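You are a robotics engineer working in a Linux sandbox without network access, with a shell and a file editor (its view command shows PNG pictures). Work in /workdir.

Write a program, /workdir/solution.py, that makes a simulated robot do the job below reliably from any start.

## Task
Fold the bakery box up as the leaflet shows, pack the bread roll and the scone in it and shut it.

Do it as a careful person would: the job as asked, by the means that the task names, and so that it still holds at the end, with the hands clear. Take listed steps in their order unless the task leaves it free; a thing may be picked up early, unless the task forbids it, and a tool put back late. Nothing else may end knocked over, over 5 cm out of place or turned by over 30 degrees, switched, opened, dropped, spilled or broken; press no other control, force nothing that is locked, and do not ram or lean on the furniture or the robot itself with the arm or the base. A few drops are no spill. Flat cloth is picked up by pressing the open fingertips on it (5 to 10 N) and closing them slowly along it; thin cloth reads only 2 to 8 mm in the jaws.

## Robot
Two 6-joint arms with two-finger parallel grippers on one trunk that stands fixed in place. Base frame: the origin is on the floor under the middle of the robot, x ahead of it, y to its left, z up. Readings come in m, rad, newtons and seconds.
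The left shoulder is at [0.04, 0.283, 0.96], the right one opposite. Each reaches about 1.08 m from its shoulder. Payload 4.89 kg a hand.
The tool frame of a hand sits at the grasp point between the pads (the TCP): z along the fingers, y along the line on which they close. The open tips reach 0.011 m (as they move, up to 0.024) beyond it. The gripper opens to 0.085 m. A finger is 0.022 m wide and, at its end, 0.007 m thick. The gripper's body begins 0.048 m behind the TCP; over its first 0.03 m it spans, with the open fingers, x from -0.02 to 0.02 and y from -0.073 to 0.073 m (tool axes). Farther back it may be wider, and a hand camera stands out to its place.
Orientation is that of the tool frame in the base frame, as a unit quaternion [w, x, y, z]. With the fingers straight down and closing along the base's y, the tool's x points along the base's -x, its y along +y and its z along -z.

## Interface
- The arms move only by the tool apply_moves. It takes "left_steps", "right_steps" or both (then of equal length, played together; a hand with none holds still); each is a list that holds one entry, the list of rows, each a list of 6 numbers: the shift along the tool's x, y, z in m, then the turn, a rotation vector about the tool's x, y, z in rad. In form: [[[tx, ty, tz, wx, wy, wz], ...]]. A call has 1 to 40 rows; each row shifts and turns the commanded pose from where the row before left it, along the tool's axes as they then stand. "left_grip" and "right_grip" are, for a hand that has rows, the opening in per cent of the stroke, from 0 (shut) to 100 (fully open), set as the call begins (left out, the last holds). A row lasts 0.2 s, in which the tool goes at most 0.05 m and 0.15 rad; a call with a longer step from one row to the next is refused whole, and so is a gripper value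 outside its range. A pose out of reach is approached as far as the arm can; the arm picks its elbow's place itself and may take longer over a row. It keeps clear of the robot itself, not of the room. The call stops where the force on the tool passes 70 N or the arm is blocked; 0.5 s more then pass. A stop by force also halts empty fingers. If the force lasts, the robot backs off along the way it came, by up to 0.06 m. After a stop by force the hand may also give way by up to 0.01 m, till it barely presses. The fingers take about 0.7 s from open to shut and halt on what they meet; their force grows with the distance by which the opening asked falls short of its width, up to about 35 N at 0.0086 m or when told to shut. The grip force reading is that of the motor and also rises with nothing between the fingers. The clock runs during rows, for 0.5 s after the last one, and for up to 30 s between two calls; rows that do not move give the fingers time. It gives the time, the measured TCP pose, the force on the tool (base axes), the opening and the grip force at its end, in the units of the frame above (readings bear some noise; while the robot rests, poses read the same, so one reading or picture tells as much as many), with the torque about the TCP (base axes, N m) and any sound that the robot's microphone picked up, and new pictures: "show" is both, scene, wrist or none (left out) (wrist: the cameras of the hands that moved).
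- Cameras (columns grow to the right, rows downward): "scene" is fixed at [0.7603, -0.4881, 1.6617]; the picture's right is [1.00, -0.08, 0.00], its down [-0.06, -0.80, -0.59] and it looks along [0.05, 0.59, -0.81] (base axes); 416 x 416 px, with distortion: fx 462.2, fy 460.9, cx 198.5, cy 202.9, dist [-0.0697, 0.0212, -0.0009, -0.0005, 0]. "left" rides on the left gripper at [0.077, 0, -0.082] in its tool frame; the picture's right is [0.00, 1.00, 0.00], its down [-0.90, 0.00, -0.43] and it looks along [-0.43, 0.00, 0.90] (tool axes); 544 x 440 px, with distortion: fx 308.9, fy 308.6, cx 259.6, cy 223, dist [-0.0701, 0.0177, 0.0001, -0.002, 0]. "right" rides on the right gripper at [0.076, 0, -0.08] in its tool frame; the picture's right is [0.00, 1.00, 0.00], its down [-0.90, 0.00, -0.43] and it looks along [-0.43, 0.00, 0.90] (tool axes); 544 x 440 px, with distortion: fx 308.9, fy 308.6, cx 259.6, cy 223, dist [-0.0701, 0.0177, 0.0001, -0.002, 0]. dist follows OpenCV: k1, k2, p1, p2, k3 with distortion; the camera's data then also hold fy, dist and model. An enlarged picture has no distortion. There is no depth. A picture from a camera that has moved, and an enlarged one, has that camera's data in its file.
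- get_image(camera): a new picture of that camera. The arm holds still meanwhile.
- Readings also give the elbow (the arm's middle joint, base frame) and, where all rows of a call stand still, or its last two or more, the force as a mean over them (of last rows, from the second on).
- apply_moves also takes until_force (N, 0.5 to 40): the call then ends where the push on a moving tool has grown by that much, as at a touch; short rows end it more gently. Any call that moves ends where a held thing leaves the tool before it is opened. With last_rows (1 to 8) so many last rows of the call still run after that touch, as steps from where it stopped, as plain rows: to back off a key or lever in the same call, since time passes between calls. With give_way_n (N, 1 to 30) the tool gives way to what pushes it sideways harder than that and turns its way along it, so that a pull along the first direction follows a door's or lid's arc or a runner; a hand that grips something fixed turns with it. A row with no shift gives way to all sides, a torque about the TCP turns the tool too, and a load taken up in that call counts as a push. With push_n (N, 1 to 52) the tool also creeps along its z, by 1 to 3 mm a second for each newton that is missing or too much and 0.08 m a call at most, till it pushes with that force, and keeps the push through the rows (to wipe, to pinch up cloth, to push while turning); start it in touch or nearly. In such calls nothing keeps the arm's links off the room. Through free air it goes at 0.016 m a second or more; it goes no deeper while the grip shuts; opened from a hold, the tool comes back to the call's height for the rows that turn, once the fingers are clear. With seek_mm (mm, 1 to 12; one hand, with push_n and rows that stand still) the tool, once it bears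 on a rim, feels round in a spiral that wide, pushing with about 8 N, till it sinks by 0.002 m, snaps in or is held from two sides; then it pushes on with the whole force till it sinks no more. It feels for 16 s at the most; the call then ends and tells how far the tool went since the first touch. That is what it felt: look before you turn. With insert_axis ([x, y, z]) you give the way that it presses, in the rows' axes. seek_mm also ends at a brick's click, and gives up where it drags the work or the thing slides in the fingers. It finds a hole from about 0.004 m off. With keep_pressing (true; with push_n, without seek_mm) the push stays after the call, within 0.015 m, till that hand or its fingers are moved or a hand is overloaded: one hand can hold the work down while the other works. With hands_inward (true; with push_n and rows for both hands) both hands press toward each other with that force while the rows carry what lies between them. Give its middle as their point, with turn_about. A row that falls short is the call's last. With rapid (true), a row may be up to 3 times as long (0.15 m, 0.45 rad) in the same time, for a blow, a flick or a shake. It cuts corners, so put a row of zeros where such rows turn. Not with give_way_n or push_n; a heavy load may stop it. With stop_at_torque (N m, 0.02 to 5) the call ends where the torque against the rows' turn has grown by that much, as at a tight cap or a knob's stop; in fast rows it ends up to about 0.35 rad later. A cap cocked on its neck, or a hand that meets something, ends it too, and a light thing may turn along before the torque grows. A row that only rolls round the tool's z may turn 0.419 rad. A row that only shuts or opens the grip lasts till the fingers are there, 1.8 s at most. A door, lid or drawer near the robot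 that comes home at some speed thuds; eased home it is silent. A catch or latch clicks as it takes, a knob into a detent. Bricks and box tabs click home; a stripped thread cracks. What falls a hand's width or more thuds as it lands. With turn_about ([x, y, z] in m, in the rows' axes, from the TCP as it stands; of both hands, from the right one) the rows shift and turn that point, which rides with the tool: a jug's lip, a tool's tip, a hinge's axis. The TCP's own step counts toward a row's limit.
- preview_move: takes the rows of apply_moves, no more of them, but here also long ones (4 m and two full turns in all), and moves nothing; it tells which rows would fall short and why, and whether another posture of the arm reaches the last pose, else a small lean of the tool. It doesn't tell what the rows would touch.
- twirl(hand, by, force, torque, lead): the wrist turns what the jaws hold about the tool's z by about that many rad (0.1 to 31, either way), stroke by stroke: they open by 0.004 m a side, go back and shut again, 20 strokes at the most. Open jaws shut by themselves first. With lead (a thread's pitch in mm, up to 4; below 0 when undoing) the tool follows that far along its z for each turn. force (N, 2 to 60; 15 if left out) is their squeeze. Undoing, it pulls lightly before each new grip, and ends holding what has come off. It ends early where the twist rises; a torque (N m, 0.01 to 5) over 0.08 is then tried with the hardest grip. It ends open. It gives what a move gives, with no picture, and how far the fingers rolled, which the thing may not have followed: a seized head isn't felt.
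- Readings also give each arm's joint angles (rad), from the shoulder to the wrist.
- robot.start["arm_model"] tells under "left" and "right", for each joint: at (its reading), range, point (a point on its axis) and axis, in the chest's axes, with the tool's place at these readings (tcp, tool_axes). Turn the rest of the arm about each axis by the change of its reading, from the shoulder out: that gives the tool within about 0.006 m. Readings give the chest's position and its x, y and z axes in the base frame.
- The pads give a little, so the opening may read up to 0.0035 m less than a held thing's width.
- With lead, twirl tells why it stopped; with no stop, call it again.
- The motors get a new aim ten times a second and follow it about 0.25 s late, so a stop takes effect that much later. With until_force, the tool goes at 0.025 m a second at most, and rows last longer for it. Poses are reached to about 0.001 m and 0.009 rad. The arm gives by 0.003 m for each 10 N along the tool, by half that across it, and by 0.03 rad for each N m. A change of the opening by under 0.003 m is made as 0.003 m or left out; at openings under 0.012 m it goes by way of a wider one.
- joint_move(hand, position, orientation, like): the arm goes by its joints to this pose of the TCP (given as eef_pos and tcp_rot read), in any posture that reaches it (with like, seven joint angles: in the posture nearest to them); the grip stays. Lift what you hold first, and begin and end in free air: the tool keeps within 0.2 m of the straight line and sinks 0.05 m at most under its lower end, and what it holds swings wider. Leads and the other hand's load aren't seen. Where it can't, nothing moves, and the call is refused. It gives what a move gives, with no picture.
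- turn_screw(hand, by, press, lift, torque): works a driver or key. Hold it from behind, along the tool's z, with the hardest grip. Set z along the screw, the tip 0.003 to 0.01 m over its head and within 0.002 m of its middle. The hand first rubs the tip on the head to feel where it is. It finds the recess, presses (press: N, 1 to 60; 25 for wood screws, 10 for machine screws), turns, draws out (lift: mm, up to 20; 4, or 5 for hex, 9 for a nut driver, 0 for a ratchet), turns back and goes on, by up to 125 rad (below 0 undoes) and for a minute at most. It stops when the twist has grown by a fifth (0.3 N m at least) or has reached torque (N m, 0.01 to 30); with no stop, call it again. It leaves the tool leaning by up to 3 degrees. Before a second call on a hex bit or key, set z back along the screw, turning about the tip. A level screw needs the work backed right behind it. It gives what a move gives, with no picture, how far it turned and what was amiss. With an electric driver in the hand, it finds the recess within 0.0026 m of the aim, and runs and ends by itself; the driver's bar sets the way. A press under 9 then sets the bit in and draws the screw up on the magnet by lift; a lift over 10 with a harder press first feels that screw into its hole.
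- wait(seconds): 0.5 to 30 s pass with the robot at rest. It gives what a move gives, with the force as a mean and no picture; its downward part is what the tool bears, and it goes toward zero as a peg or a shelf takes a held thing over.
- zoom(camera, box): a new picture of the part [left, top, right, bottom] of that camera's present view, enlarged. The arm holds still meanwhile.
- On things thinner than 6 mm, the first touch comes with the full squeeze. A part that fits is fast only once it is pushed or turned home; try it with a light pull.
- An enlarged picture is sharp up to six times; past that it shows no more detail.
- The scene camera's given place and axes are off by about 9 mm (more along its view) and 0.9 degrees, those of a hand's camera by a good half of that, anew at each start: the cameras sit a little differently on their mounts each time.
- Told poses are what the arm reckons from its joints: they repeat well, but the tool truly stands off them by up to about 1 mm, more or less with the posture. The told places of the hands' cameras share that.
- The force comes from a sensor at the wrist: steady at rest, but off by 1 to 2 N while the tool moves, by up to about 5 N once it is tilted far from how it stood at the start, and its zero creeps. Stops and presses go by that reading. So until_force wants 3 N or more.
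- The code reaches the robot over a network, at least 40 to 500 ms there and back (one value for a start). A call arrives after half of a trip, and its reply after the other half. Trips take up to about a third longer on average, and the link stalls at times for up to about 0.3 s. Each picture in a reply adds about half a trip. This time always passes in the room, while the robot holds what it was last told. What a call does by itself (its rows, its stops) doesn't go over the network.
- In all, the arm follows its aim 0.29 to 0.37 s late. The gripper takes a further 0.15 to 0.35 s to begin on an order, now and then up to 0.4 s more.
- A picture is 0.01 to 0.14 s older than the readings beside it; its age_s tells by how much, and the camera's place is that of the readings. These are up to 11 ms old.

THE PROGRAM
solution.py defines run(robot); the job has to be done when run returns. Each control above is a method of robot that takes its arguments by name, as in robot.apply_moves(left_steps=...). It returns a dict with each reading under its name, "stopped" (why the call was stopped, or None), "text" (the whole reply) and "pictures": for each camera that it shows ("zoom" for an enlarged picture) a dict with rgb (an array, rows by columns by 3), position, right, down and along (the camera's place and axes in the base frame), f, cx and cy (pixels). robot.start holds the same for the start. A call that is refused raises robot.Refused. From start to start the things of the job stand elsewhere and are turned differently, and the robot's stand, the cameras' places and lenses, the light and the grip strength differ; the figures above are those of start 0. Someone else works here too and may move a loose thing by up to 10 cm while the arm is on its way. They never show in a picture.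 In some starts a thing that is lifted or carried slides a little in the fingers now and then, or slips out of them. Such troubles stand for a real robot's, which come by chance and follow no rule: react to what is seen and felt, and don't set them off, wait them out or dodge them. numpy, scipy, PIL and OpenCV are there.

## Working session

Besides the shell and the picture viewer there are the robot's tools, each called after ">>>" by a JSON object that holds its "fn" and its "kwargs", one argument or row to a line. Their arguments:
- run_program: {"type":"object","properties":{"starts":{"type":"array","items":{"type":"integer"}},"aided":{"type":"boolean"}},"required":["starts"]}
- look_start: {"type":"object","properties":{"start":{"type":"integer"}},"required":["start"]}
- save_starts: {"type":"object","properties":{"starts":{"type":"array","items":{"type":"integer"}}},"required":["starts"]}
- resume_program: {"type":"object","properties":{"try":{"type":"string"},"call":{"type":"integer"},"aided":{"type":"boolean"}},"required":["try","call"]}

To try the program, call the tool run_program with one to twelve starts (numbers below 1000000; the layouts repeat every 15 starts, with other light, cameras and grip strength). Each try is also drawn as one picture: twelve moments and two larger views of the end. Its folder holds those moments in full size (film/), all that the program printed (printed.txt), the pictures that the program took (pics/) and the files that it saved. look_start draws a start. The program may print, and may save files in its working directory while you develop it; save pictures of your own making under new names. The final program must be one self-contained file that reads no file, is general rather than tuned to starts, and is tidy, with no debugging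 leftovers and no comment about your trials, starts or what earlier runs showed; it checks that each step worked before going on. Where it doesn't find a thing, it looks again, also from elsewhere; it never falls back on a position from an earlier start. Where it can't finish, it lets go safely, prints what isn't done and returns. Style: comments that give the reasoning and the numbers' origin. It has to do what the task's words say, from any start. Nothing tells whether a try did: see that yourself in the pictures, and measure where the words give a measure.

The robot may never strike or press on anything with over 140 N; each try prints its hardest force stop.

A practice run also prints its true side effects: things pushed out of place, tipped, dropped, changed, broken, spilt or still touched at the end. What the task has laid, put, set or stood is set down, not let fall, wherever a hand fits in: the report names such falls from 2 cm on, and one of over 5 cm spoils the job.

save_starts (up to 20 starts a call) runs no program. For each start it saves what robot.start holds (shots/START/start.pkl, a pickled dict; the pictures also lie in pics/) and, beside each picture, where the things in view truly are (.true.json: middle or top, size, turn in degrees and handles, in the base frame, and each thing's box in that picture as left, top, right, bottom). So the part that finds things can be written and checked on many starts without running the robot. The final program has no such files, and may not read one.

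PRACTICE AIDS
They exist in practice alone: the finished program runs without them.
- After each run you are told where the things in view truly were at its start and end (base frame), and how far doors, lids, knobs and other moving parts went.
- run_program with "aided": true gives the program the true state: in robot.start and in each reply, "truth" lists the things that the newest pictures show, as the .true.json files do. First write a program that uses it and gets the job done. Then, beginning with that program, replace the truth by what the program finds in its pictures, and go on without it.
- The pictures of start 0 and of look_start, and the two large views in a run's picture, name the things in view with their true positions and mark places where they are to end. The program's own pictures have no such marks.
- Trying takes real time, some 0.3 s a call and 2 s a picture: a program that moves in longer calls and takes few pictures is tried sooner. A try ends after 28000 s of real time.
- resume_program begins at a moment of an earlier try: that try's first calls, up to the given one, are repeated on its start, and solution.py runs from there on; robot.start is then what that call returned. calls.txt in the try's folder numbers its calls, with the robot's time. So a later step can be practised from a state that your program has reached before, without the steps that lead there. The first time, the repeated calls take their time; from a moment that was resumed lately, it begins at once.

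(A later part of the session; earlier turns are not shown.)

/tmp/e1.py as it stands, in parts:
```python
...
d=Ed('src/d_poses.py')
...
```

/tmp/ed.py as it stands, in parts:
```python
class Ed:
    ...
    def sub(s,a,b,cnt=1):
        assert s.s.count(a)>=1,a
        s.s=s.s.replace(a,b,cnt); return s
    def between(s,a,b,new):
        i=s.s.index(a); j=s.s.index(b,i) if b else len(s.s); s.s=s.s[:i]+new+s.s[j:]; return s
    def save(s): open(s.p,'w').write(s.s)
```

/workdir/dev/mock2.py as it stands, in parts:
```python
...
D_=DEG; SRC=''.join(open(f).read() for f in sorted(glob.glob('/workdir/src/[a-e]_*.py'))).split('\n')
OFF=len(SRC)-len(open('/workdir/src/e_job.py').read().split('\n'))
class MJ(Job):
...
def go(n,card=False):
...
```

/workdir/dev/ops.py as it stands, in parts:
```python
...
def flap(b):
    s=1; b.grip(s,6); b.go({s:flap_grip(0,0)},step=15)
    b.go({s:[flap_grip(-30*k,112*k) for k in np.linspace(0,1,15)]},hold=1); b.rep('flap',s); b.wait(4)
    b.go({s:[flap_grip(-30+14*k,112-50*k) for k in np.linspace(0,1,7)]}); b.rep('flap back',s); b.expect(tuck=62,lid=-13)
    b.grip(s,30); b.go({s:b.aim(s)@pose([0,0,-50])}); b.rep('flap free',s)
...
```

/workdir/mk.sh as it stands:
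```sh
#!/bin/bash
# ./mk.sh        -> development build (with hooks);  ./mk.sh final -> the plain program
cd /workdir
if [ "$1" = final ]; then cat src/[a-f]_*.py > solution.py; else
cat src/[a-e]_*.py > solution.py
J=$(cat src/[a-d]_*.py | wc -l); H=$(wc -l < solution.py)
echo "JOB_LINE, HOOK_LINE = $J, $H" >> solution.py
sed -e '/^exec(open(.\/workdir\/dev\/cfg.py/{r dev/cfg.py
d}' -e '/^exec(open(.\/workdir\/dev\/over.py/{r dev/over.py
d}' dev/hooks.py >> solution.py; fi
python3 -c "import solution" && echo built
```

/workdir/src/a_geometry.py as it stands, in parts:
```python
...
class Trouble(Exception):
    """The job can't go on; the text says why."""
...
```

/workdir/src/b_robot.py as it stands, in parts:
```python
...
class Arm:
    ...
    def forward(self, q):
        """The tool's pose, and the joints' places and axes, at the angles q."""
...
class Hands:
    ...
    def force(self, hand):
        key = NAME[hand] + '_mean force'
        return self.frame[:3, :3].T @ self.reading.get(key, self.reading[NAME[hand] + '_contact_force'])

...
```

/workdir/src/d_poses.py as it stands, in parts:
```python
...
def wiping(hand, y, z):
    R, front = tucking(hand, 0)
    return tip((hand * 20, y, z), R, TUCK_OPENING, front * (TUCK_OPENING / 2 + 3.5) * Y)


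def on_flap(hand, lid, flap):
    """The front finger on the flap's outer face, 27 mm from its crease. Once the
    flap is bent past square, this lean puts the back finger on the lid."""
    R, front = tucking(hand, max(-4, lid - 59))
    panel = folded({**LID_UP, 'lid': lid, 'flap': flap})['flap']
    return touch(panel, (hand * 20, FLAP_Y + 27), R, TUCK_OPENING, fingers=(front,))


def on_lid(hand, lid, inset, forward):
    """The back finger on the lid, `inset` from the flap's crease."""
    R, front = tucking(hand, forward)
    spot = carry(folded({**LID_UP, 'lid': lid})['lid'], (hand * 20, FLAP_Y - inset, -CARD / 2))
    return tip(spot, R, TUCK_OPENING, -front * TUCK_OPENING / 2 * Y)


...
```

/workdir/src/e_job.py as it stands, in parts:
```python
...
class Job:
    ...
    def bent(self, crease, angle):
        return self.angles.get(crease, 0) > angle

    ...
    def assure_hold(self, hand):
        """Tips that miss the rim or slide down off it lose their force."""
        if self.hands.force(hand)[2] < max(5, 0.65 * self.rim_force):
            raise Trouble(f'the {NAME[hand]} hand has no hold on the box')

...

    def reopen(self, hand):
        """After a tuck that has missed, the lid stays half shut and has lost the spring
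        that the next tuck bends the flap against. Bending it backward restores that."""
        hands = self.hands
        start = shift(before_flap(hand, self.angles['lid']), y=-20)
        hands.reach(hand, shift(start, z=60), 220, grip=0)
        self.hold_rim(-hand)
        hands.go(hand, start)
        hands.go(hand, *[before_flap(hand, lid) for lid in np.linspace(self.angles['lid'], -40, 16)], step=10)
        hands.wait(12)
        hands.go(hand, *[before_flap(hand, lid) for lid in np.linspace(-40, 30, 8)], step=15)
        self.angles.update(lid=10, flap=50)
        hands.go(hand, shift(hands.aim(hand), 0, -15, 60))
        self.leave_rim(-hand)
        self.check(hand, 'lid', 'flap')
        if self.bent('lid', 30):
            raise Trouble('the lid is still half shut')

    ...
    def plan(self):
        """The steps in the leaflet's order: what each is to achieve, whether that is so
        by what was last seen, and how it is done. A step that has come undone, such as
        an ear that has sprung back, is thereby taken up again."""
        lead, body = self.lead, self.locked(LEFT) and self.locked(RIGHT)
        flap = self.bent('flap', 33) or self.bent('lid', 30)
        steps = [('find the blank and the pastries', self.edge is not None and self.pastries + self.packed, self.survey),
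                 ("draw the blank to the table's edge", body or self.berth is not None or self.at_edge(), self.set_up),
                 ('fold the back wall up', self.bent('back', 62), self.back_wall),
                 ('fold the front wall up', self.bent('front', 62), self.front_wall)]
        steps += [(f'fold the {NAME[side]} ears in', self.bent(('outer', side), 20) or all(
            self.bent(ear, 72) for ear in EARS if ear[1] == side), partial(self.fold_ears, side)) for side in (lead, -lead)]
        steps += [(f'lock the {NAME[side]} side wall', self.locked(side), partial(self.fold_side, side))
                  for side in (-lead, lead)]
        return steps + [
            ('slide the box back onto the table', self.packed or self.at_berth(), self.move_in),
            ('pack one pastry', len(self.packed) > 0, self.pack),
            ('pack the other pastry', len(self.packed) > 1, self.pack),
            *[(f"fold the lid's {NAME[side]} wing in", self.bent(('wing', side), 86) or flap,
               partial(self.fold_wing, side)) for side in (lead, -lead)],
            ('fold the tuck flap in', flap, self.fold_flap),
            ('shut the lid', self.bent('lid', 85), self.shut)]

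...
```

```bash
cd /workdir && diff final_058.py <(cat src/[a-f]_*.py); cut -c1-230 runs/064_start166/trace.txt | head -120
```

```text
867,870c867
< def on_rim(hand, height, overlap):
<     """The tips, 50 mm apart, on a side wall's top, reaching `overlap` over its outer
<     edge. Leaning out by 28 degrees keeps the gripper out of the flap's way."""
<     return tip((hand * 81.45, -10, CARD + WALL + height), tilted(hand, 28, camera=X), 50, (overlap - 11) * X)
---
> RIM_OPENING = 30
873,876c870,881
< def before_flap(hand, lid, flap):
<     """The side of the shut fingers against the flap's far edge, 18 mm above their tips."""
<     edge = carry(folded({**LID_UP, 'lid': lid, 'flap': flap})['flap'], (hand * 20, FLAP_Y + 48, 0))
<     return tip(edge - (0, 13, 18), tilted(hand, camera=X))
---
> def on_rim(hand, height, overlap=7):
>     """The tips on the front half of a side wall's top, reaching `overlap` over its outer edge; the
>     wing comes down 8 mm inside that. Leaning out by 21 degrees keeps the gripper out of the flap's
>     way. With more lean, tips that slide would wedge the box aside, whose friction angle is 24."""
>     return tip((hand * 81.45, -20, CARD + WALL + height), tilted(hand, 21, camera=X), RIM_OPENING, (overlap - 11) * X)
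> 
> 
> def before_flap(hand, lid):
>     """The side of the shut fingers against the far edge of the flap, at its usual 55 degrees.
>     That angle is hard to see from above, so the tips reach 26 mm further down."""
>     edge = carry(folded({**LID_UP, 'lid': lid, 'flap': 55})['flap'], (hand * 20, FLAP_Y + 48, 0))
>     return tip(edge - (0, 13, 26), tilted(hand, camera=X))
944a950
>         self.rim_force = 0   # with which a hand took hold of the box's rim
1606c1612
<     def hold_rim(self, hand, overlap):
---
>     def hold_rim(self, hand, overlap=7):
1608c1614
<         self.hands.reach(hand, shift(on_rim(hand, 30, overlap), hand * 25), 0, grip=50)
---
>         self.hands.reach(hand, shift(on_rim(hand, 30, overlap), hand * 25), 0, grip=RIM_OPENING)
1610c1616,1617
<         self.hands.go(hand, on_rim(hand, -9, overlap), step=4, rest=1)
---
>         self.hands.go(hand, on_rim(hand, -8, overlap), step=4, rest=1)
>         self.rim_force = self.hands.force(hand)[2]
1614,1615c1621,1622
<         """A hand that presses stands about 6 mm short of its aim."""
<         if self.hands.at(hand)[2, 3] < self.hands.aim(hand)[2, 3] + 3:
---
>         """Tips that miss the rim or slide down off it lose their force."""
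>         if self.hands.force(hand)[2] < max(5, 0.65 * self.rim_force):
1617a1625,1627
>     def leave_rim(self, hand):
>         self.hands.go(hand, back_off(self.hands.aim(hand), 60), step=10)
> 
1633c1643
<         hands.go(-hand, on_rim(-hand, 40, 10), step=10)
---
>         self.leave_rim(-hand)
1639,1640c1649,1650
<         hands, flap = self.hands, self.angles['flap']
<         start = shift(before_flap(hand, self.angles['lid'], flap), y=-20)
---
>         hands = self.hands
>         start = shift(before_flap(hand, self.angles['lid']), y=-20)
1642c1652
<         self.hold_rim(-hand, 5.5)
---
>         self.hold_rim(-hand)
1644c1654
<         hands.go(hand, *[before_flap(hand, lid, flap) for lid in np.linspace(self.angles['lid'], -40, 16)], step=10)
---
>         hands.go(hand, *[before_flap(hand, lid) for lid in np.linspace(self.angles['lid'], -40, 16)], step=10)
1646,1647c1656,1657
<         hands.go(hand, *[before_flap(hand, lid, flap) for lid in np.linspace(-40, 30, 8)], step=15)
<         self.angles.update(lid=10)
---
>         hands.go(hand, *[before_flap(hand, lid) for lid in np.linspace(-40, 30, 8)], step=15)
>         self.angles.update(lid=10, flap=50)
1649c1659
<         hands.go(-hand, on_rim(-hand, 40, 5.5), step=10)
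---
>         self.leave_rim(-hand)
1650a1661,1662
>         if self.bent('lid', 30):
>             raise Trouble('the lid is still half shut')
1658c1670
<         self.hold_rim(-hand, 5.5)
---
>         self.hold_rim(-hand)
1660,1661c1672,1676
<         for goal in (wiping(hand, 60, 134), wiping(hand, 20, 132), wiping(hand, -15, 126), on_flap(hand, 46, 60)):
<             hands.go(hand, goal, step=10)
---
>         # Without the hold, the wipe would drag the box toward the table's edge. So it goes by short legs.
>         wipe = [wiping(hand, y, z) for y, z in ((60, 134), (40, 133), (20, 132), (2, 129), (-15, 126))]
>         for goal in wipe + [on_flap(hand, 46, 60)]:
>             if not hands.go(hand, goal, step=10, carrying=True):
>                 raise Trouble('the box slips')
1665c1680,1681
<         hands.go(hand, on_lid(hand, 72, 48, 10), on_lid(hand, 76, 43, 5), step=6)
---
>         hands.go(hand, on_lid(hand, 72, 48, 10), on_lid(hand, 76, 43, 5), on_lid(hand, 82, 35, 2), step=6)
>         self.leave_rim(-hand)  # before the wing's crease comes down beside its tips
1681d1696
<         hands.rise(-hand, 110)
===== 14 shut the lid 
395 1079  attempt:818>shut:758>reopen:720 R[20 -110 197] F[-1.2 -0.1 -0.5] w0.0/16.0 | B91 F91 flap54 lid55 lw90 rw95 (1.0 2.9 0.0 y-0.8) 634 3 760;
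396 1080  attempt:818>shut:758>reopen:720 R[20 -110 128] F[-1.1 -0.4 0.1] w0.0/15.6 | B91 F91 flap54 lid55 lw90 rw95
397 1084  shut:758>reopen:721>hold_rim:683 L[-110 -21 85] F[-0.5 1.0 0.8] w30.0/0.0 | B91 F91 flap54 lid55 lw90 rw95
398 1086  shut:758>reopen:721>hold_rim:684 L[-85 -21 58] F[-0.3 0.6 0.6] w30.0/0.1 | B91 F91 flap54 lid55 lw90 rw95
399 1087  shut:758>reopen:721>hold_rim:685 L[-84 -21 53] F[-0.7 -2.2 16.1] w31.1/2.4 | B91 F91 flap54 lid55 lw90 rw95
400 1089  attempt:818>shut:758>reopen:722 L[-84 -21 53] F[-0.4 -2.1 16.4] w31.1/2.1 R[20 -111 68] F[-1.4 -0.8 -0.2] w0.0/15.1 | B91 F91 flap54 lid55 lw90 rw95
401 1096  attempt:818>shut:758>reopen:723 L[-84 -21 53] F[-0.6 -1.8 16.1] w30.8/1.8 R[20 88 152] F[-1.2 -0.6 0.4] w0.0/16.8 | B88 F91 flap46 lid-34 lw90 rw95
402 1109 wait attempt:818>shut:758>reopen:724 L[-84 -21 53] F[-0.5 -1.5 16.0] w30.8/1.0 | B88 F91 flap46 lid-33 lw90 rw95
403 1113  attempt:818>shut:758>reopen:725 L[-84 -21 53] F[-0.3 -1.4 16.0] w30.8/1.4 R[20 -61 120] F[-1.4 0.2 0.2] w0.0/15.8 | B89 F91 flap46 lid-5 lw90 rw95
404 1114  attempt:818>shut:758>reopen:727 L[-84 -21 53] F[-0.5 -0.9 15.7] w30.8/1.0 R[20 -76 181] F[-1.2 -0.2 -0.1] w0.0/15.6 | B89 F91 flap46 lid-5 lw90 rw95
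405 1116  shut:758>reopen:728>leave_rim:695 L[-106 -21 102] F[0.8 0.6 -0.3] w30.0/0.1 | B89 F91 flap46 lid-5 lw90 rw95
406 1118  check:146>look_at_box:47>park:57 L[-107 -21 198] F[0.3 1.1 -0.7] w30.0/0.2 | B89 F91 flap46 lid-5 lw90 rw95
407 1121  check:146>look_at_box:47>park:57 L[-340 -82 239] F[1.1 0.8 0.4] w85.1/0.1 | B89 F91 flap46 lid-5 lw90 rw95
408 1122  check:146>look_at_box:49>look:42 R[20 -75 196] F[-1.4 -0.2 -0.2] w0.0/16.0 | B89 F91 flap46 lid-5 lw90 rw95
409 1126  check:146>look_at_box:49>look:42 R[-0 43 233] F[-1.5 -0.2 0.4] w85.1/0.0 | B89 F91 flap46 lid-5 lw90 rw95
410 1128  check:146>look_at_box:49>look:43 R[-0 42 233] F[-1.3 -0.1 0.4] w85.1/0.1 | B89 F91 flap46 lid-5 lw90 rw95
411 1128 PIC look_at_box:49>look:44>picture:34 | B89 F91 flap46 lid-5 lw90 rw95 637 56 760; 634 3 760;
  # locate True q0.91 err (-1.6 4.5 0.0 y0.7) lbe90/999 rbe90/999 lfe90/999 rfe90/999 lid-2/-5 flap43/46
412 1139  attempt:818>shut:759>tuck:738 R[20 128 215] F[-1.6 -0.5 -0.3] w46.5/0.0 | B89 F91 flap46 lid-5 lw90 rw95 (1.5 -4.5 0.0 y-0.7) cpu6
413 1143  shut:759>tuck:739>hold_rim:683 L[-110 -21 84] F[-0.5 0.5 0.6] w30.5/0.0 | B89 F91 flap46 lid-5 lw90 rw95
414 1144  shut:759>tuck:739>hold_rim:684 L[-85 -22 58] F[-0.4 1.2 0.1] w30.5/0.0 | B89 F91 flap46 lid-5 lw90 rw95
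415 1147  shut:759>tuck:739>hold_rim:685 L[-84 -21 53] F[-0.4 -3.2 16.1] w30.8/3.2 | B89 F91 flap46 lid-5 lw90 rw95
416 1148  attempt:818>shut:759>tuck:740 L[-84 -21 53] F[-0.7 -3.1 16.3] w30.8/2.7 R[20 127 132] F[-1.1 0.2 0.5] w46.5/0.1 | B89 F91 flap46 lid-5 lw90 rw95
417 1150  attempt:818>shut:759>tuck:744 L[-84 -21 53] F[-0.6 -3.1 15.9] w30.8/2.8 R[20 85 135] F[-0.7 0.6 -0.1] w46.5/0.2 | B90 F91 flap46 lw90 rw95
418 1152  attempt:818>shut:759>tuck:744 L[-84 -21 53] F[-0.6 -3.0 16.3] w30.8/3.2 R[20 65 134] F[-1.0 0.4 -0.2] w46.5/0.0 | B90 F91 flap47 lid12 lw90 rw95
419 1153  attempt:818>shut:759>tuck:744 L[-84 -21 53] F[-0.5 -2.9 16.1] w30.8/2.9 R[20 45 132] F[-1.2 0.6 -0.2] w45.9/0.0 | B91 F91 flap47 lid22 lw90 rw95
420 1154  attempt:818>shut:759>tuck:744 L[-84 -21 53] F[-0.6 -3.1 16.0] w30.8/2.4 R[20 27 129] F[-1.0 0.8 0.3] w45.9/0.2 | B91 F91 flap47 lid32 lw90 rw95
421 1156  attempt:818>shut:759>tuck:744 L[-84 -21 53] F[-0.8 -2.7 15.9] w30.8/3.3 R[19 10 127] F[-2.0 0.9 0.3] w45.9/0.1 | B91 F91 flap47 lid40 lw90 rw95
422 1157  attempt:818>shut:759>tuck:744 L[-84 -21 53] F[-0.6 -2.8 15.9] w30.8/2.3 R[20 -23 118] F[-1.2 0.6 0.8] w46.5/0.0 | B91 F91 flap54 lid46 lw90 rw95
423 1160  attempt:818>shut:759>tuck:747 R[20 -13 94] F[-0.8 -0.9 1.5] w46.8/0.9 | B90 F91 flap95 lid52 lw90 rw95 (0.5 4.5 0.0 y4.3) 644 59 761; 644 4 760; STOP stopped in row 8 (left hand): the held thing left the tool; the comman
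424 1163  attempt:818>shut:759>tuck:747 L[-85 -17 53] F[0.4 1.9 15.3] w30.0/2.5 R[20 -17 76] F[1.6 -3.1 16.8] w50.1/12.2 | B91 F91 flap103 lid60 lw90 rw95 (0.5 5.5 0.0 y4.3) 643 58 760; 645 4 760;
425 1165  attempt:818>shut:759>tuck:749 L[-86 -19 52] F[-2.8 -1.2 15.7] w30.0/2.3 R[21 -28 77] F[3.6 13.8 22.9] w49.6/12.4 | B91 F84 flap94 lid62 lw90 rw95 (2.5 -1.5 0.0 y0.3) 640 56 760; 641 3 760;
426 1167  shut:759>tuck:750>leave_rim:695 L[-107 -19 102] F[-0.2 0.6 -0.6] w28.8/0.0 R[20 -30 77] F[1.0 5.8 24.5] w49.6/12.2 | B91 F84 flap94 lid62 lw90 rw95 (0.5 -4.5 0.0 y0.3) 638 58 760; 639 4 760;
427 1168  <genexpr>:840>attempt:818>shut:760 R[20 -42 57] F[-1.2 0.9 2.4] w43.7/0.9 | B91 F91 flap52 lid87 lw90 rw95 (0.6 -12.5 0.0 y-0.7) 631 58 760; 630 5 760; STOP stopped in row 4 (right hand): the held thing left the tool; th
428 1170  <genexpr>:840>attempt:818>shut:760 L[-107 -20 102] F[-0.6 1.0 -0.3] w28.8/0.1 R[19 -44 57] F[-1.8 -0.3 4.3] w46.8/0.6 | B91 F91 flap52 lid87 lw90 rw95 631 58 760; 630 4 760;
429 1172  <genexpr>:840>attempt:818>shut:762 R[19 -43 57] F[-1.5 1.2 8.0] w47.6/1.9 | B91 F91 flap52 lid87 lw90 rw95
430 1184 wait <genexpr>:840>attempt:818>shut:763 R[19 -44 57] F[-1.5 1.0 7.6] w47.6/1.7 | B91 F91 flap49 lid87 lw90 rw95
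431 1187  <genexpr>:840>attempt:818>shut:765 R[20 -44 93] F[-1.5 -0.1 -0.1] w46.8/0.0 | B91 F91 flap49 lid62 lw90 rw95 (1.6 -12.5 0.0 y-0.7)
432 1189  check:146>look_at_box:47>park:57 L[-107 -20 198] F[0.2 0.7 -0.3] w28.8/0.1 | B91 F91 flap52 lid62 lw90 rw95
433 1193  check:146>look_at_box:47>park:57 L[-340 -88 239] F[0.6 0.6 0.1] w85.1/0.0 | B91 F91 flap55 lid61 lw90 rw95
434 1194  check:146>look_at_box:49>look:42 R[20 -44 199] F[-1.5 -0.1 -0.2] w46.8/0.1 | B91 F91 flap55 lid55 lw90 rw95
435 1198  check:146>look_at_box:49>look:42 R[-0 43 232] F[-1.3 0.2 -0.1] w85.1/0.1 | B91 F91 flap55 lid55 lw90 rw95
436 1200  check:146>look_at_box:49>look:43 R[-0 43 232] F[-1.3 0.0 -0.1] w85.1/0.0 | B91 F91 flap55 lid55 lw90 rw95
437 1200 PIC look_at_box:49>look:44>picture:34 | B91 F91 flap55 lid55 lw90 rw95 ~li ~ri
  # locate True q0.77 err (-0.9 -2.5 0.0 y0.4) lbe90/999 rbe90/999 lfe90/999 rfe90/999
438 1225  check:152>look_at_box:49>look:42 R[46 -25 262] F[-2.1 -0.3 -0.3] w85.1/0.1 | B91 F91 flap55 lid55 lw90 rw95 ~li ~ri (0.9 2.5 0.0 y-0.4) cpu23
439 1228  check:152>look_at_box:49>look:43 R[46 -25 262] F[-2.2 -0.2 -0.2] w85.1/0.1 | B91 F91 flap55 lid55 lw90 rw95 ~li ~ri
440 1228 PIC look_at_box:49>look:44>picture:34 | B91 F91 flap55 lid55 lw90 rw95 ~li ~ri
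  # locate True q0.92 err (-0.9 -2.4 0.0 y0.6) lbe90/999 rbe90/999 lfe90/999 rfe90/999 rw92/95 flap35/55
441 1244  attempt:818>shut:767>park:57 R[341 -78 238] F[-1.9 -0.4 0.0] w85.1/0.1 | B91 F91 flap55 lid55 lw90 rw95 ~li ~ri (0.9 2.4 0.0 y-0.6) cpu14
== done 14 call 441 box (611.6 22.9 740.0 y-90.4) B90 F90 flap35 lid56 lw90 rw92
===== 14 shut the lid 
442 1247  attempt:818>shut:758>reopen:720 R[20 -110 195] F[-1.6 -0.0 -0.2] w0.0/17.2 | B91 F91 flap55 lid55 lw90 rw95 ~li ~ri
443 1248  attempt:818>shut:758>reopen:720 R[20 -110 127] F[-1.9 0.2 0.2] w0.0/16.9 | B91 F91 flap55 lid55 lw90 rw95 ~li ~ri
444 1252  shut:758>reopen:721>hold_rim:683 L[-110 -20 84] F[-1.1 0.3 0.5] w29.7/0.2 | B91 F91 flap55 lid55 lw90 rw95 ~li ~ri
445 1254  shut:758>reopen:721>hold_rim:684 L[-85 -20 58] F[-0.6 1.3 0.9] w29.7/0.1 | B91 F91 flap55 lid55 lw90 rw95 ~li ~ri
446 1256  shut:758>reopen:721>hold_rim:685 L[-85 -20 53] F[-1.7 -2.4 18.7] w31.1/2.2 | B91 F91 flap55 lid55 lw90 rw95 ~li ~ri
447 1257  attempt:818>shut:758>reopen:722 L[-85 -20 53] F[-1.7 -2.4 18.3] w31.1/2.5 R[20 -111 68] F[-1.8 -0.0 -0.2] w0.0/16.3 | B91 F91 flap55 lid55 lw90 rw95 ~li ~ri
448 1264  attempt:818>shut:758>reopen:723 L[-85 -20 54] F[-1.6 -2.4 18.8] w30.8/1.6 R[20 89 151] F[-1.6 -0.6 -0.1] w0.0/17.2 | B88 F91 flap54 lid-37 lw90 rw95 ~li ~ri 631 58 760; 631 4 760;
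449 1277 wait attempt:818>shut:758>reopen:724 L[-85 -20 54] F[-1.5 -1.9 18.3] w30.8/1.8 | B89 F91 flap53 lid-36 lw90 rw95 ~li ~ri
450 1281  attempt:818>shut:758>reopen:725 L[-85 -20 53] F[-1.5 -1.0 18.3] w30.5/1.2 R[20 -60 120] F[-1.7 0.3 -0.2] w0.0/16.6 | B89 F91 flap52 lid-5 lw90 rw95 ~li ~ri
451 1282  attempt:818>shut:758>reopen:727 L[-85 -20 53] F[-1.5 -0.4 17.7] w30.5/1.5 R[20 -76 180] F[-1.4 -0.2 -0.4] w0.0/17.1 | B89 F91 flap52 lid-5 lw90 rw95 ~li ~ri
452 1284  shut:758>reopen:728>leave_rim:695 L[-107 -20 102] F[-0.2 0.7 0.5] w29.7/0.0 | B89 F91 flap52 lid-5 lw90 rw95 ~li ~ri
453 1286  check:146>look_at_box:47>park:57 L[-107 -21 197] F[-0.2 0.6 -0.3] w29.7/0.0 | B89 F91 flap52 lid-5 lw90 rw95 ~li ~ri
454 1290  check:146>look_at_box:47>park:57 L[-339 -82 239] F[0.6 0.6 0.3] w84.8/0.0 | B89 F91 flap52 lid-5 lw90 rw95 ~li ~ri
455 1291  check:146>look_at_box:49>look:42 R[20 -75 196] F[-1.3 0.2 -1.0] w0.0/16.7 | B89 F91 flap52 lid-5 lw90 rw95 ~li ~ri
456 1294  check:146>look_at_box:49>look:42 R[-0 42 232] F[-1.6 -0.1 -0.5] w84.8/0.0 | B89 F91 flap52 lid-5 lw90 rw95 ~li ~ri
457 1296  check:146>look_at_box:49>look:43 R[-0 42 232] F[-1.7 -0.1 -0.2] w84.8/0.1 | B89 F91 flap52 lid-5 lw90 rw95 ~li ~ri
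458 1296 PIC look_at_box:49>look:44>picture:34 | B89 F91 flap52 lid-5 lw90 rw95
  # locate True q0.91 err (-0.9 0.2 0.0 y0.5) lbe90/999 rbe90/999 lfe90/999 rfe90/999
459 1308  attempt:818>shut:759>tuck:738 R[20 128 215] F[-1.7 -0.3 -0.6] w45.9/0.1 | B89 F91 flap52 lid-5 lw90 rw95 (0.9 -0.2 0.0 y-0.5) cpu7
460 1312  shut:759>tuck:739>hold_rim:683 L[-110 -20 84] F[-0.9 0.9 1.0] w30.0/0.0 | B89 F91 flap52 lid-5 lw90 rw95
461 1313  shut:759>tuck:739>hold_rim:684 L[-85 -20 58] F[-1.2 -0.2 0.5] w30.0/0.1 | B89 F91 flap52 lid-5 lw90 rw95
462 1315  shut:759>tuck:739>hold_rim:685 L[-85 -20 54] F[-0.7 -2.1 18.9] w31.1/1.6 | B89 F91 flap52 lid-5 lw90 rw95
463 1316  attempt:818>shut:759>tuck:740 L[-85 -20 54] F[-0.8 -2.4 18.7] w31.1/2.4 R[20 127 131] F[-1.8 0.3 0.0] w45.9/0.1 | B89 F91 flap52 lid-5 lw90 rw95
464 1318  attempt:818>shut:759>tuck:744 L[-85 -20 54] F[-1.0 -2.3 18.5] w30.8/2.2 R[19 86 133] F[-1.7 0.4 -0.3] w45.9/0.1 | B90 F91 flap52 lid2 lw90 rw95
465 1320  attempt:818>shut:759>tuck:744 L[-85 -20 54] F[-0.4 -2.0 18.6] w30.8/1.6 R[20 66 133] F[-1.9 0.6 -0.5] w45.9/0.0 | B90 F91 flap52 lid14 lw90 rw95
466 1321  attempt:818>shut:759>tuck:744 L[-85 -19 54] F[-0.5 -1.8 19.0] w30.8/1.8 R[20 46 132] F[-1.4 1.1 -0.6] w45.6/0.1 | B91 F91 flap52 lid25 lw90 rw95
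467 1322  attempt:818>shut:759>tuck:744 L[-85 -19 54] F[-0.8 -1.6 18.8] w30.8/2.1 R[20 27 129] F[-2.1 1.0 -0.6] w45.6/0.1 | B91 F91 flap52 lid34 lw90 rw95
468 1324  attempt:818>shut:759>tuck:744 L[-85 -19 54] F[-0.8 -1.7 18.6] w30.8/2.4 R[20 10 126] F[-1.7 1.0 0.2] w45.6/0.0 | B91 F91 flap52 lid43 lw90 rw95
469 1326  attempt:818>shut:759>tuck:744 L[-85 -19 54] F[-0.7 -2.1 19.0] w30.8/1.9 R[20 -22 117] F[-1.4 0.5 0.3] w45.9/0.0 | B91 F91 flap56 lid46 lw90 rw95
470 1329  attempt:818>shut:759>tuck:747 L[-85 -19 54] F[-0.7 -1.7 18.8] w30.8/1.8 R[20 -20 67] F[-1.2 -2.1 0.5] w46.5/1.0 | B89 F91 flap109 lid72 lw90 rw95 (0.8 0.8 0.0 y-0.5) 632 58 760; 631 4 760;
471 1332  attempt:818>shut:759>tuck:749 L[-85 -19 54] F[-0.8 -1.3 18.5] w30.8/2.2 R[20 -37 63] F[-2.0 1.3 0.6] w45.9/0.3 | B91 F90 flap98 lid80 lw90 rw95
472 1334  shut:759>tuck:750>leave_rim:695 L[-107 -20 102] F[-0.3 1.1 -0.4] w30.0/0.1 | B91 F90 flap98 lid81 lw90 rw95
473 1336  <genexpr>:840>attempt:818>shut:760 R[20 -45 55] F[-1.9 0.2 0.7] w45.9/0.1 | B91 F89 flap90 lid90 lw90 rw95 (0.9 -5.2 0.0 y-1.5) 628 58 760; 630 4 760;
474 1337  <genexpr>:840>attempt:818>shut:762 R[20 -45 53] F[-1.4 -0.2 3.2] w45.9/0.0 | B91 F89 flap88 lid91 lw90 rw95 628 58 760; 631 4 760;
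475 1350 wait <genexpr>:840>attempt:818>shut:763 R[20 -45 53] F[-1.3 -0.3 3.2] w45.9/0.4 | B91 F89 flap88 lid92 lw90 rw95
476 1353  <genexpr>:840>attempt:818>shut:765 R[20 -45 92] F[-1.4 0.2 -1.0] w45.9/0.1 | B91 F89 flap88 lid92 lw90 rw95
477 1354  check:146>look_at_box:47>park:57 L[-106 -20 198] F[-0.2 0.7 -0.4] w30.0/0.0 | B91 F89 flap88 lid92 lw90 rw95
478 1358  check:146>look_at_box:47>park:57 L[-339 -83 239] F[-0.0 0.4 -0.1] w85.1/0.1 | B91 F89 flap88 lid92 lw90 rw95
479 1360  check:146>look_at_box:49>look:42 R[20 -45 197] F[-1.5 0.7 -1.0] w45.9/0.1 | B91 F89 flap88 lid92 lw90 rw95
480 1364  check:146>look_at_box:49>look:42 R[-0 43 231] F[-1.3 -0.2 -0.3] w84.8/0.1 | B91 F89 flap88 lid92 lw90 rw95
481 1367  check:146>look_at_box:49>look:43 R[-1 43 232] F[-1.3 -0.1 -0.4] w84.8/0.1 | B91 F89 flap88 lid92 lw90 rw95
482 1367 PIC look_at_box:49>look:44>picture:34 | B91 F89 flap88 lid92 lw90 rw95
  # locate True q0.99 err (-0.5 -2.1 0.0 y0.2) lbe90/999 rbe90/999 lfe90/999 rfe90/999
483 1383  attempt:818>shut:767>park:57 R[343 -69 239] F[-1.5 0.5 -0.7] w84.8/0.0 | B91 F89 flap88 lid92 lw90 rw95 (0.5 2.0 0.0 y-0.2) cpu13
== done 14 call 483 box (607.0 22.6 740.0 y-91.8) B90 F90 flap90 lid92 lw89 rw95
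```

```bash
cd /workdir && cat /tmp/u7.py; echo ------; cat /tmp/u6.py; echo -----; cat tools/ed.py; ls tools
```

```text
import sys; sys.path.insert(0,'/workdir/dev'); import chk
exec(open('/workdir/dev/restate.py').read())
def cardpts(a):
    P=[]; F=folded(a)
    for n in ('lid','flap',('wing',LEFT)):
        P.append(carry(F[n],RIM[n][0]))
    return np.concatenate(P)
def sdf(P,b):
    c,h=b.mean(0),(b[1]-b[0])/2; q=np.abs(P-c)-h
body={**closed_body(),('wing',LEFT):90,('wing',RIGHT):90}
seq={'flap':[(-30*t,112*t) for t in np.linspace(0,1,15)]+[(l,f) for l in(-20,-8,0) for f in (58,80,100)],
     'tuck':[(l,f) for l in range(-12,47,4) for f in (45,58)]+[(46+4*t,60+63*t) for t in np.linspace(0,1,6)]+[(l,116) for l in range(50,72,4)],
     'reopen':[(l,f) for l in range(-45,56,5) for f in (20,35,50)]}
for y,w in ((-15,0),(-22,0),(-30,0)):
  for lean_ in (16,18,20,22):
    T=tip((-81.45,y,CARD+WALL),tilted(LEFT,lean_,camera=X),w,(7-11)*X); o=[]
    for k,S in seq.items():
        best=(99,)
        for l,f in S:
            P=carry(inv(T),cardpts({**body,'lid':l,'flap':f}))
            for n,b in chk.gboxes(w).items():
                if n[:3] in('pad',): continue
                best=min(best,(sdf(P,b).min(),n,l,f))
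        o.append('%s %.0f %s(%.0f,%.0f)'%(k,*best))
    print(y,w,lean_,' | '.join(o))
------
import glob,re
for f in sorted(glob.glob('/workdir/runs/05[047]_start*/trace.txt')):
    out={}
    for l in open(f):
        m=re.match(r'\d+ \d+ (?:wait)? ?(\S+)',l)
        if not m: continue
        st=m.group(1)
        k='tuck' if 'tuck' in st else 'reopen' if 'reopen' in st else 'flap' if 'fold_flap' in st and 'check' not in st and 'hold_lid' not in st else None
        if not k: continue
        for h,x,y,z,F,w in re.findall(r'([LR])\[(\S+) (\S+) (\S+)\] F\[([^\]]*)\] w([\d.]+)',l):
            if abs(float(x))>75 and float(z)<56 and abs(float(x))<100:
                b=re.search(r'\((\S+) (\S+) \S+ y(\S+)\)',l)
                out.setdefault(k,[]).append((h,float(F.split()[2]),float(w),'S' if 'STOP' in l else '',abs(float(x))))
    print(f.split('/')[-2][:3]+'/'+f.split('/')[-2][9:],' | '.join('%s %s F%s w%.0f-%.0f x%.0f-%.0f'%(k,v[0][0],','.join('%.0f%s'%(e[1],e[3]) for e in v),min(e[2] for e in v),max(e[2] for e in v),min(e[4] for e in v),max(e[4] for e in v)) for k,v in out.items()))
-----
class Ed:
    def __init__(s,p): s.p='/workdir/'+p; s.s=open(s.p).read()
    def sub(s,a,b,cnt=1):
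        assert s.s.count(a)>=1,a
        s.s=s.s.replace(a,b,cnt); return s
    def between(s,a,b,new):
        i=s.s.index(a); j=s.s.index(b,i) if b else len(s.s); s.s=s.s[:i]+new+s.s[j:]; return s
    def save(s): open(s.p,'w').write(s.s)
cam.py
chroma.py
ed.py
edge0.py
lay.py
mont.py
rectall.py
tr.py
```

```bash
cd /workdir && cat > /tmp/v1.py <<'E'
import glob,re,collections
C=collections.Counter()
for f in sorted(glob.glob('/workdir/runs/0[56][0-9]_start*/trace.txt')):
    if int(f.split('/')[-2][:3])<50: continue
    last={}
    for l in open(f):
        m=re.match(r'\d+ \d+ (?:wait)? ?(\S+)',l)
        if not m: continue
        if 'left the tool' in l:
            h='L' if '(left hand)' in l else 'R' if '(right hand)' in l else '?'
            w=re.search(h+r'\[[^\]]*\] F\[[^\]]*\] w([\d.]+)',l) if h!='?' else None
            st='>'.join(s.split(':')[0] for s in m.group(1).split('>')[-2:])
            C[st,'w%d'%(10*round(last.get(h,-10)/10)), 'mover' if w else 'holder?']+=1
        for h,w in re.findall(r'([LR])\[[^\]]*\] F\[[^\]]*\] w([\d.]+)',l): last[h]=float(w)
for k,v in C.most_common(): print(v,k)
E
python3 /tmp/v1.py; python3 /tmp/u6.py | cut -c1-170 | head -40
```

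```text
136 ('bring_to>drag', 'w80', 'mover')
36 ('attempt>back_wall', 'w70', 'mover')
34 ('look_at_box>look', 'w50', 'mover')
33 ('attempt>shut', 'w50', 'mover')
32 ('attempt>back_wall', 'w60', 'mover')
32 ('attempt>fold_ears', 'w30', 'mover')
25 ('bring_to>drag', 'w60', 'mover')
25 ('attempt>fold_flap', 'w50', 'mover')
25 ('pick>nip', 'w50', 'mover')
17 ('attempt>fold_side', 'w30', 'mover')
8 ('fold_side>lock_side', 'w10', 'mover')
8 ('pick>nip', 'w60', 'mover')
8 ('close_side>pinch', 'w20', 'mover')
7 ('fold_side>lock_side', 'w20', 'mover')
6 ('bring_over>convey', 'w50', 'mover')
3 ('fold_side>lock_side', 'w30', 'mover')
3 ('close_side>pinch', 'w10', 'mover')
2 ('pack>bring_over', 'w50', 'mover')
2 ('catch_side>pinch', 'w60', 'mover')
1 ('shut>reopen', 'w50', 'mover')
1 ('fold_side>lock_side', 'w60', 'mover')
1 ('catch_side>pinch', 'w50', 'mover')
1 ('attempt>fold_side', 'w40', 'mover')
1 ('pack>set_down', 'w50', 'mover')
1 ('close_side>pinch', 'w40', 'mover')
1 ('shut>tuck', 'w50', 'mover')
1 ('close_side>pinch', 'w30', 'mover')
1 ('>convey', 'w50', 'mover')
1 ('shut>tuck', 'w30', 'holder?')
050/121 
050/123 flap L F22,22,22,22,22,22,22 w51-52 x82-82 | tuck L F17,18,17,18,17,17,17,16,19,19,18,19,18,19,18,19 w51-52 x86-86 | reopen L F18,19,19,18,18,18 w51-52 x86-86
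050/124 flap R F14,14,13,13,13,13,13 w50-51 x81-82 | tuck R F17,18,17,17,17,17,17,17 w51-51 x87-87
050/125 flap L F17,17,17,16,16,16,16 w52-52 x82-82 | tuck L F18,19,18,19,19,18,18,19 w52-52 x87-87
050/126 
050/128 flap L F15,15,15,15,15,15,15 w50-50 x82-82 | tuck L F15,8,8,8,8,8,8,8 w41-50 x86-87
050/129 flap L F16,16,15,16,15,15,15 w50-50 x82-82 | tuck L F12,14,13,13,14,13,14,13 w51-53 x86-87
050/130 
050/132 flap L F19,19,19,19,19,19,19 w51-52 x82-82 | tuck L F22,22,22,21,21,22,21,21 w52-52 x86-86
050/133 flap L F16,16,16,16,16,16,16 w51-51 x82-82 | tuck L F15,16,15,14,15,15,15,15 w51-52 x86-86
054/135 flap R F17,17,17,16,16,16,16 w52-52 x83-83 | tuck R F19,19,19,19,19,20,19,19 w52-52 x86-86
054/136 flap L F18,18,18,18,18,18,18 w52-52 x82-82 | tuck L F17,17,17,17,17,17,17,17 w52-52 x86-86
054/137 flap L F15,16,15,15,15,15,15 w52-52 x81-81 | tuck L F17,17,16,16,17,16,16,16 w52-52 x86-86
054/138 flap L F19,19,18,18,18,19,18 w51-52 x82-82 | tuck L F17,17,16,16,16,16,16,16 w51-51 x86-86
054/139 flap R F18,18,18,17,18,18,17 w51-51 x82-82 | tuck R F19,20,19,19,18,19,19,19 w51-52 x85-86
054/140 flap L F19,19,19,19,19,19,19 w51-52 x82-82 | tuck L F19,20,19,19,19,19,19,19 w52-52 x86-86
054/141 
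054/142 flap R F12,12,12,11,11,11,10 w51-51 x82-83 | tuck R F12,12,11,11,11,11,11,11 w51-51 x87-88
054/144 flap L F18,18,18,18,18,18,17 w51-51 x82-82 | tuck L F18,18,17,18,18,18,17,18 w51-51 x86-86
054/145 flap L F21,21,21,22,21,21,20 w50-51 x82-82 | tuck L F19,20,19,19,19,19,19,19 w50-50 x86-86
054/146 flap L F22,21,21,20,20,20,20 w52-52 x82-83 | tuck L F20,20,20,20,20,20,20,19 w52-52 x86-86
054/149 flap L F25,21,20,19,19,19,19 w51-52 x82-82 | tuck L F16,15,17,17,17,17,17,4S,18 w50-52 x87-88
057/150 flap R F15,15,15,14,14,14,15 w51-51 x82-83 | tuck R F16,16,16,16,16,16,16,15 w51-52 x87-87
057/151 flap L F18,17,17,18,18,18,18 w51-51 x82-82 | tuck L F17,17,16,16,16,17,16,16 w51-51 x86-86
057/152 flap L F16,16,16,16,16,16,15 w51-52 x81-81 | tuck L F15,11,11,10,9,9,9,9 w44-52 x87-87
057/153 flap L F19,19,19,19,19,19,18 w52-52 x81-82 | tuck L F21,20,20,20,20,20,20,20 w52-52 x86-87
057/154 flap R F16,16,16,14,14,14,13 w50-51 x81-81 | tuck R F15,16,16,16,15,16,16,16 w51-51 x85-85
057/155 flap L F20,20,19,20,20,20,19 w51-51 x82-82 | tuck L F18,18,18,18,18,18,19,19 w51-51 x86-86
057/156 flap L F19,19,19,18,18,18,18 w51-51 x82-82 | tuck L F21,21,20,20,20,21,21,21 w51-51 x86-86
057/158 flap L F17,17,17,18,17,17,17 w52-52 x81-82 | tuck L F17,17,17,17,16,17,17,17 w51-52 x86-86
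057/159 flap L F18,18,17,17,17,17,16 w51-51 x82-82 | tuck L F15,15,14,14,14,14,14,14 w51-51 x86-86
057/161 flap L F32,18,20,19,19,19,20 w51-55 x83-83 | tuck L F22,22,22,21,21,22,21,21 w48-49 x86-86
057/162 flap L F25,25,24,24,24,24,25 w53-53 x82-82 | tuck L F21,21,22,22,22,22,21,21 w52-53 x86-86
057/163 flap L F18,18,18,19,19,19,19 w51-51 x81-82 | tuck L F20,21,20,20,20,20,20,20 w52-52 x86-86
```

```bash
cd /workdir && cat > /tmp/v2.py <<'E'
import glob,re,collections
D=collections.defaultdict(list); S=[]
for f in sorted(glob.glob('/workdir/runs/05[047]_start*/trace.txt')):
    for l in open(f):
        m=re.match(r'== done (\d+) .*',l)
        if m:
            a=re.search(r' lid(-?\d+)',l); b=re.search(r'flap(-?\d+)',l)
            D[int(m.group(1))].append((int(a.group(1)) if a else 0,int(b.group(1)) if b else 0))
        if 'shut' in l and '>tuck' in l and re.search(r'lid(6[5-9]|7[0-6])\b',l):
            for h,x,F in re.findall(r'([LR])\[(\S+) \S+ \S+\] F\[([^\]]*)\]',l):
                if abs(float(x))<40: S.append((round(sum(float(v)**2 for v in F.split())**.5,1),re.search(r'flap\d+ lid\d+',l).group(0)))
for k in sorted(D): print(k,len(D[k]),'lid',min(v[0] for v in D[k]),max(v[0] for v in D[k]),'flap',min(v[1] for v in D[k]),max(v[1] for v in D[k]))
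print(sorted(S))
E
python3 /tmp/v2.py
```

```text
Traceback (most recent call last):
  File "/tmp/v2.py", line 11, in <module>
    if abs(float(x))<40: S.append((round(sum(float(v)**2 for v in F.split())**.5,1),re.search(r'flap\d+ lid\d+',l).group(0)))
                                                                                    ^^^^^^^^^^^^^^^^^^^^^^^^^^^^^^^^^^^^
AttributeError: 'NoneType' object has no attribute 'group'
```

```bash
cd /workdir && sed -i "s/re.search(r'flap\\\\d+ lid\\\\d+',l).group(0)/' '.join(re.findall(r'(?:flap|lid)\\\\d+',l))/" /tmp/v2.py && python3 /tmp/v2.py
```

```text
0 38 lid 0 0 flap 0 0
1 37 lid -18 0 flap 0 0
2 34 lid -19 -17 flap 0 0
3 35 lid -20 -16 flap 0 0
4 37 lid -23 -16 flap 0 0
5 34 lid -24 -16 flap 0 0
6 39 lid -21 -16 flap 0 0
7 38 lid -22 -12 flap 0 0
8 32 lid -22 -14 flap 0 0
9 32 lid -23 -13 flap 0 0
10 53 lid -24 -13 flap 0 0
11 30 lid -9 0 flap 0 0
12 30 lid -11 2 flap 0 0
13 30 lid -13 0 flap 55 67
14 31 lid 56 97 flap 45 102
[(0.6, 'flap102 lid72'), (0.9, 'flap75 lid74'), (1.0, 'flap102 lid73'), (1.0, 'flap116 lid69'), (1.2, 'flap102 lid73'), (1.2, 'flap102 lid73'), (1.2, 'flap113 lid70'), (1.2, 'flap115 lid69'), (1.4, 'flap102 lid73'), (1.5, 'flap115 lid69'), (1.5, 'flap116 lid69'), (1.6, 'flap102 lid74'), (1.7, 'flap102 lid73'), (1.7, 'flap102 lid73'), (1.7, 'flap103 lid70'), (1.8, 'flap102 lid72'), (1.8, 'flap102 lid72'), (1.8, 'flap117 lid68'), (1.9, 'flap102 lid72'), (1.9, 'flap102 lid73'), (1.9, 'flap116 lid68'), (1.9, 'flap116 lid68'), (2.0, 'flap116 lid68'), (2.1, 'flap102 lid72'), (2.1, 'flap102 lid73'), (2.2, 'flap102 lid73'), (2.2, 'flap113 lid70'), (2.2, 'flap114 lid69'), (2.2, 'flap115 lid68'), (2.4, 'flap102 lid72'), (2.4, 'flap102 lid72'), (2.4, 'flap102 lid73'), (2.4, 'flap102 lid74'), (2.4, 'flap109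 lid72'), (2.5, 'flap103 lid72'), (2.6, 'flap103 lid71'), (2.6, 'flap103 lid72'), (2.7, 'flap123 lid66'), (2.8, 'flap102 lid72'), (2.8, 'flap102 lid72'), (2.8, 'flap103 lid71'), (2.8, 'flap117 lid67'), (2.8, 'flap118 lid68'), (2.9, 'flap113 lid69'), (2.9, 'flap115 lid68'), (2.9, 'flap115 lid69'), (3.0, 'flap115 lid68'), (3.1, 'flap104 lid71'), (3.2, 'flap102 lid73'), (3.2, 'flap114 lid69'), (3.2, 'flap122 lid66'), (3.3, 'flap117 lid68'), (3.4, 'flap114 lid70'), (3.5, 'flap109 lid70'), (3.5, 'flap117 lid69'), (3.5, 'flap119 lid66'), (3.5, 'flap119 lid67'), (3.6, 'flap122 lid66'), (3.8, 'flap114 lid70'), (4.5, 'flap123 lid67'), (4.9, 'flap105 lid69'), (5.3, 'flap103 lid72')]
```

```bash
cd /workdir && cat > /tmp/v3.py <<'E'
import sys; sys.path.insert(0,'/workdir/tools')
from ed import Ed
e=Ed('src/e_job.py')
e.between("        # Without the hold, the wipe would drag","        hands.go(hand, on_lid(hand, 72, 48, 10)",
'''        wipe = [[wiping(hand, y, z)] for y, z in ((60, 134), (40, 133), (20, 132), (2, 129), (-15, 126))]
        stroke = ([on_flap(hand, 46 + 4 * t, 60 + 56 * t) for t in np.linspace(0, 1, 8)]
                  + [on_flap(hand, lid, 116) for lid in np.linspace(53, 70, 6)])
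        # Without the hold, the wipe would drag the box toward the table's edge. So it goes by short legs.
        for leg in wipe + [[on_flap(hand, 46, 60)], stroke]:
            if not hands.go(hand, *leg, step=8 if leg is stroke else 10, carrying=True):
                raise Trouble('the box slips')
            self.assure_hold(-hand)
        if np.linalg.norm(hands.force(hand)) > 10:  # the creases alone push back with 5 N at the most
            raise Trouble('the flap has landed on the front wall')
''')
e.sub("""        if self.bent('lid', 30):
            raise Trouble('the lid is still half shut')""","""        if self.lid_down():
            raise Trouble('the lid is still half shut')""")
e.sub("""            if self.bent('lid', 30):
                self.reopen(hand)""","""            if self.lid_down():
                self.reopen(hand)""")
e.sub("flap = self.bent('flap', 33) or self.bent('lid', 30)","flap = self.bent('flap', 33) or self.lid_down()")
e.sub('''    def reopen(self, hand):''','''    def lid_down(self):
        """Left to itself the lid leans back; only a tuck brings it forward."""
        return self.bent('lid', 18)

    def reopen(self, hand):''')
e.save()
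e=Ed('src/d_poses.py')
e.sub("RIM_OPENING = 30\n","RIM_OPENING = 30  # two tips apart keep the box from turning\n")
e.save()
E
python3 /tmp/v3.py && ./mk.sh && sed -n '/def tuck(/,/def move_in/p' src/e_job.py && (time python3 dev/mock2.py 1c 2>&1 | tail -8)
```

```text
built
    def tuck(self, hand):
        """The front finger wipes the lid forward, slides over its crease and bends the flap to
        116 degrees, at which it passes 10 mm inside the front wall (at 103 it lands on it).
        Both fingers take lid and flap down till that is 14 mm in, then the front one lets go."""
        hands = self.hands
        hands.reach(hand, wiping(hand, 102, 215), 215, grip=TUCK_OPENING)
        self.hold_rim(-hand)
        hands.go(hand, wiping(hand, 102, 132))
        wipe = [[wiping(hand, y, z)] for y, z in ((60, 134), (40, 133), (20, 132), (2, 129), (-15, 126))]
        stroke = ([on_flap(hand, 46 + 4 * t, 60 + 56 * t) for t in np.linspace(0, 1, 8)]
                  + [on_flap(hand, lid, 116) for lid in np.linspace(53, 70, 6)])
        # Without the hold, the wipe would drag the box toward the table's edge. So it goes by short legs.
        for leg in wipe + [[on_flap(hand, 46, 60)], stroke]:
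            if not hands.go(hand, *leg, step=8 if leg is stroke else 10, carrying=True):
                raise Trouble('the box slips')
            self.assure_hold(-hand)
        if np.linalg.norm(hands.force(hand)) > 10:  # the creases alone push back with 5 N at the most
            raise Trouble('the flap has landed on the front wall')
        hands.go(hand, on_lid(hand, 72, 48, 10), on_lid(hand, 76, 43, 5), on_lid(hand, 82, 35, 2), step=6)
        self.leave_rim(-hand)  # before the wing's crease comes down beside its tips

    def shut(self):
        hands, hand = self.hands, self.lead
        if self.bent('lid', 68):  # the flap is in, or the lid wouldn't stay there
            hands.reach(hand, on_lid(hand, 65, 43, 6), 215, grip=TUCK_OPENING)
        else:
            if self.lid_down():
                self.reopen(hand)
            self.tuck(hand)
        hands.go(hand, on_lid(hand, 82, 35, 2), on_lid(hand, 90, 28, -1), step=6, rest=1)
        # The longer the lid's crease is held, the less it springs.
        hands.go(hand, shift(hands.aim(hand), z=-3), rest=1)
        hands.wait(12)
        self.angles.update(lid=90, flap=90)
        hands.go(hand, shift(hands.aim(hand), z=40), step=5, rest=3)
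        self.check(hand, 'lid', 'flap')
        self.park(hand)

    def move_in(self):
    pick feel_down  R>TABLE 3:pad+@635.563.263
    set_down  R>liw 1:knuck+@638.618 R>lwt 1:knuck+@638.618 R>low 1:knuck+@638.618 R>lbe 5:knuck+@638.618 R>rwt 1:knuck-@638.618 R>riw 1:knuck-@638.618 R>row 1:knuck-@638.618 R>rbe 4:knuck-@638.618
    hold_lid  L>tuck -6:knuck+@667.660 L>lid -1:pad+@667.660 R>tuck 3:mid-@667.660
    hold_rim  L>lwt -4:pad-@703.685 L>low -4:pad-@703.685 L>liw -4:pad-@703.685 L>lfe -4:pad-@703.685
    leave_rim  L>lwt 3:pad-@712.695 L>low 3:pad-@712.695 L>liw 4:pad-@712.695 L>lfe 5:pad-@712.695
    tuck  R>tuck -18:coup-@765.750 R>lid -4:pad-@765.750
    tuck hold_rim  L>lwt -4:pad-@765.743.685 L>low -4:pad-@765.743.685 L>liw -1:pad-@765.743.685 L>lfe -4:pad-@765.743.685
    tuck leave_rim  L>lwt 3:pad-@765.756.695 L>low 3:pad-@765.756.695 L>liw 5:pad-@765.756.695 L>lfe 5:pad-@765.756.695
real	1m7.159s
user	1m3.954s
sys	0m3.395s
```

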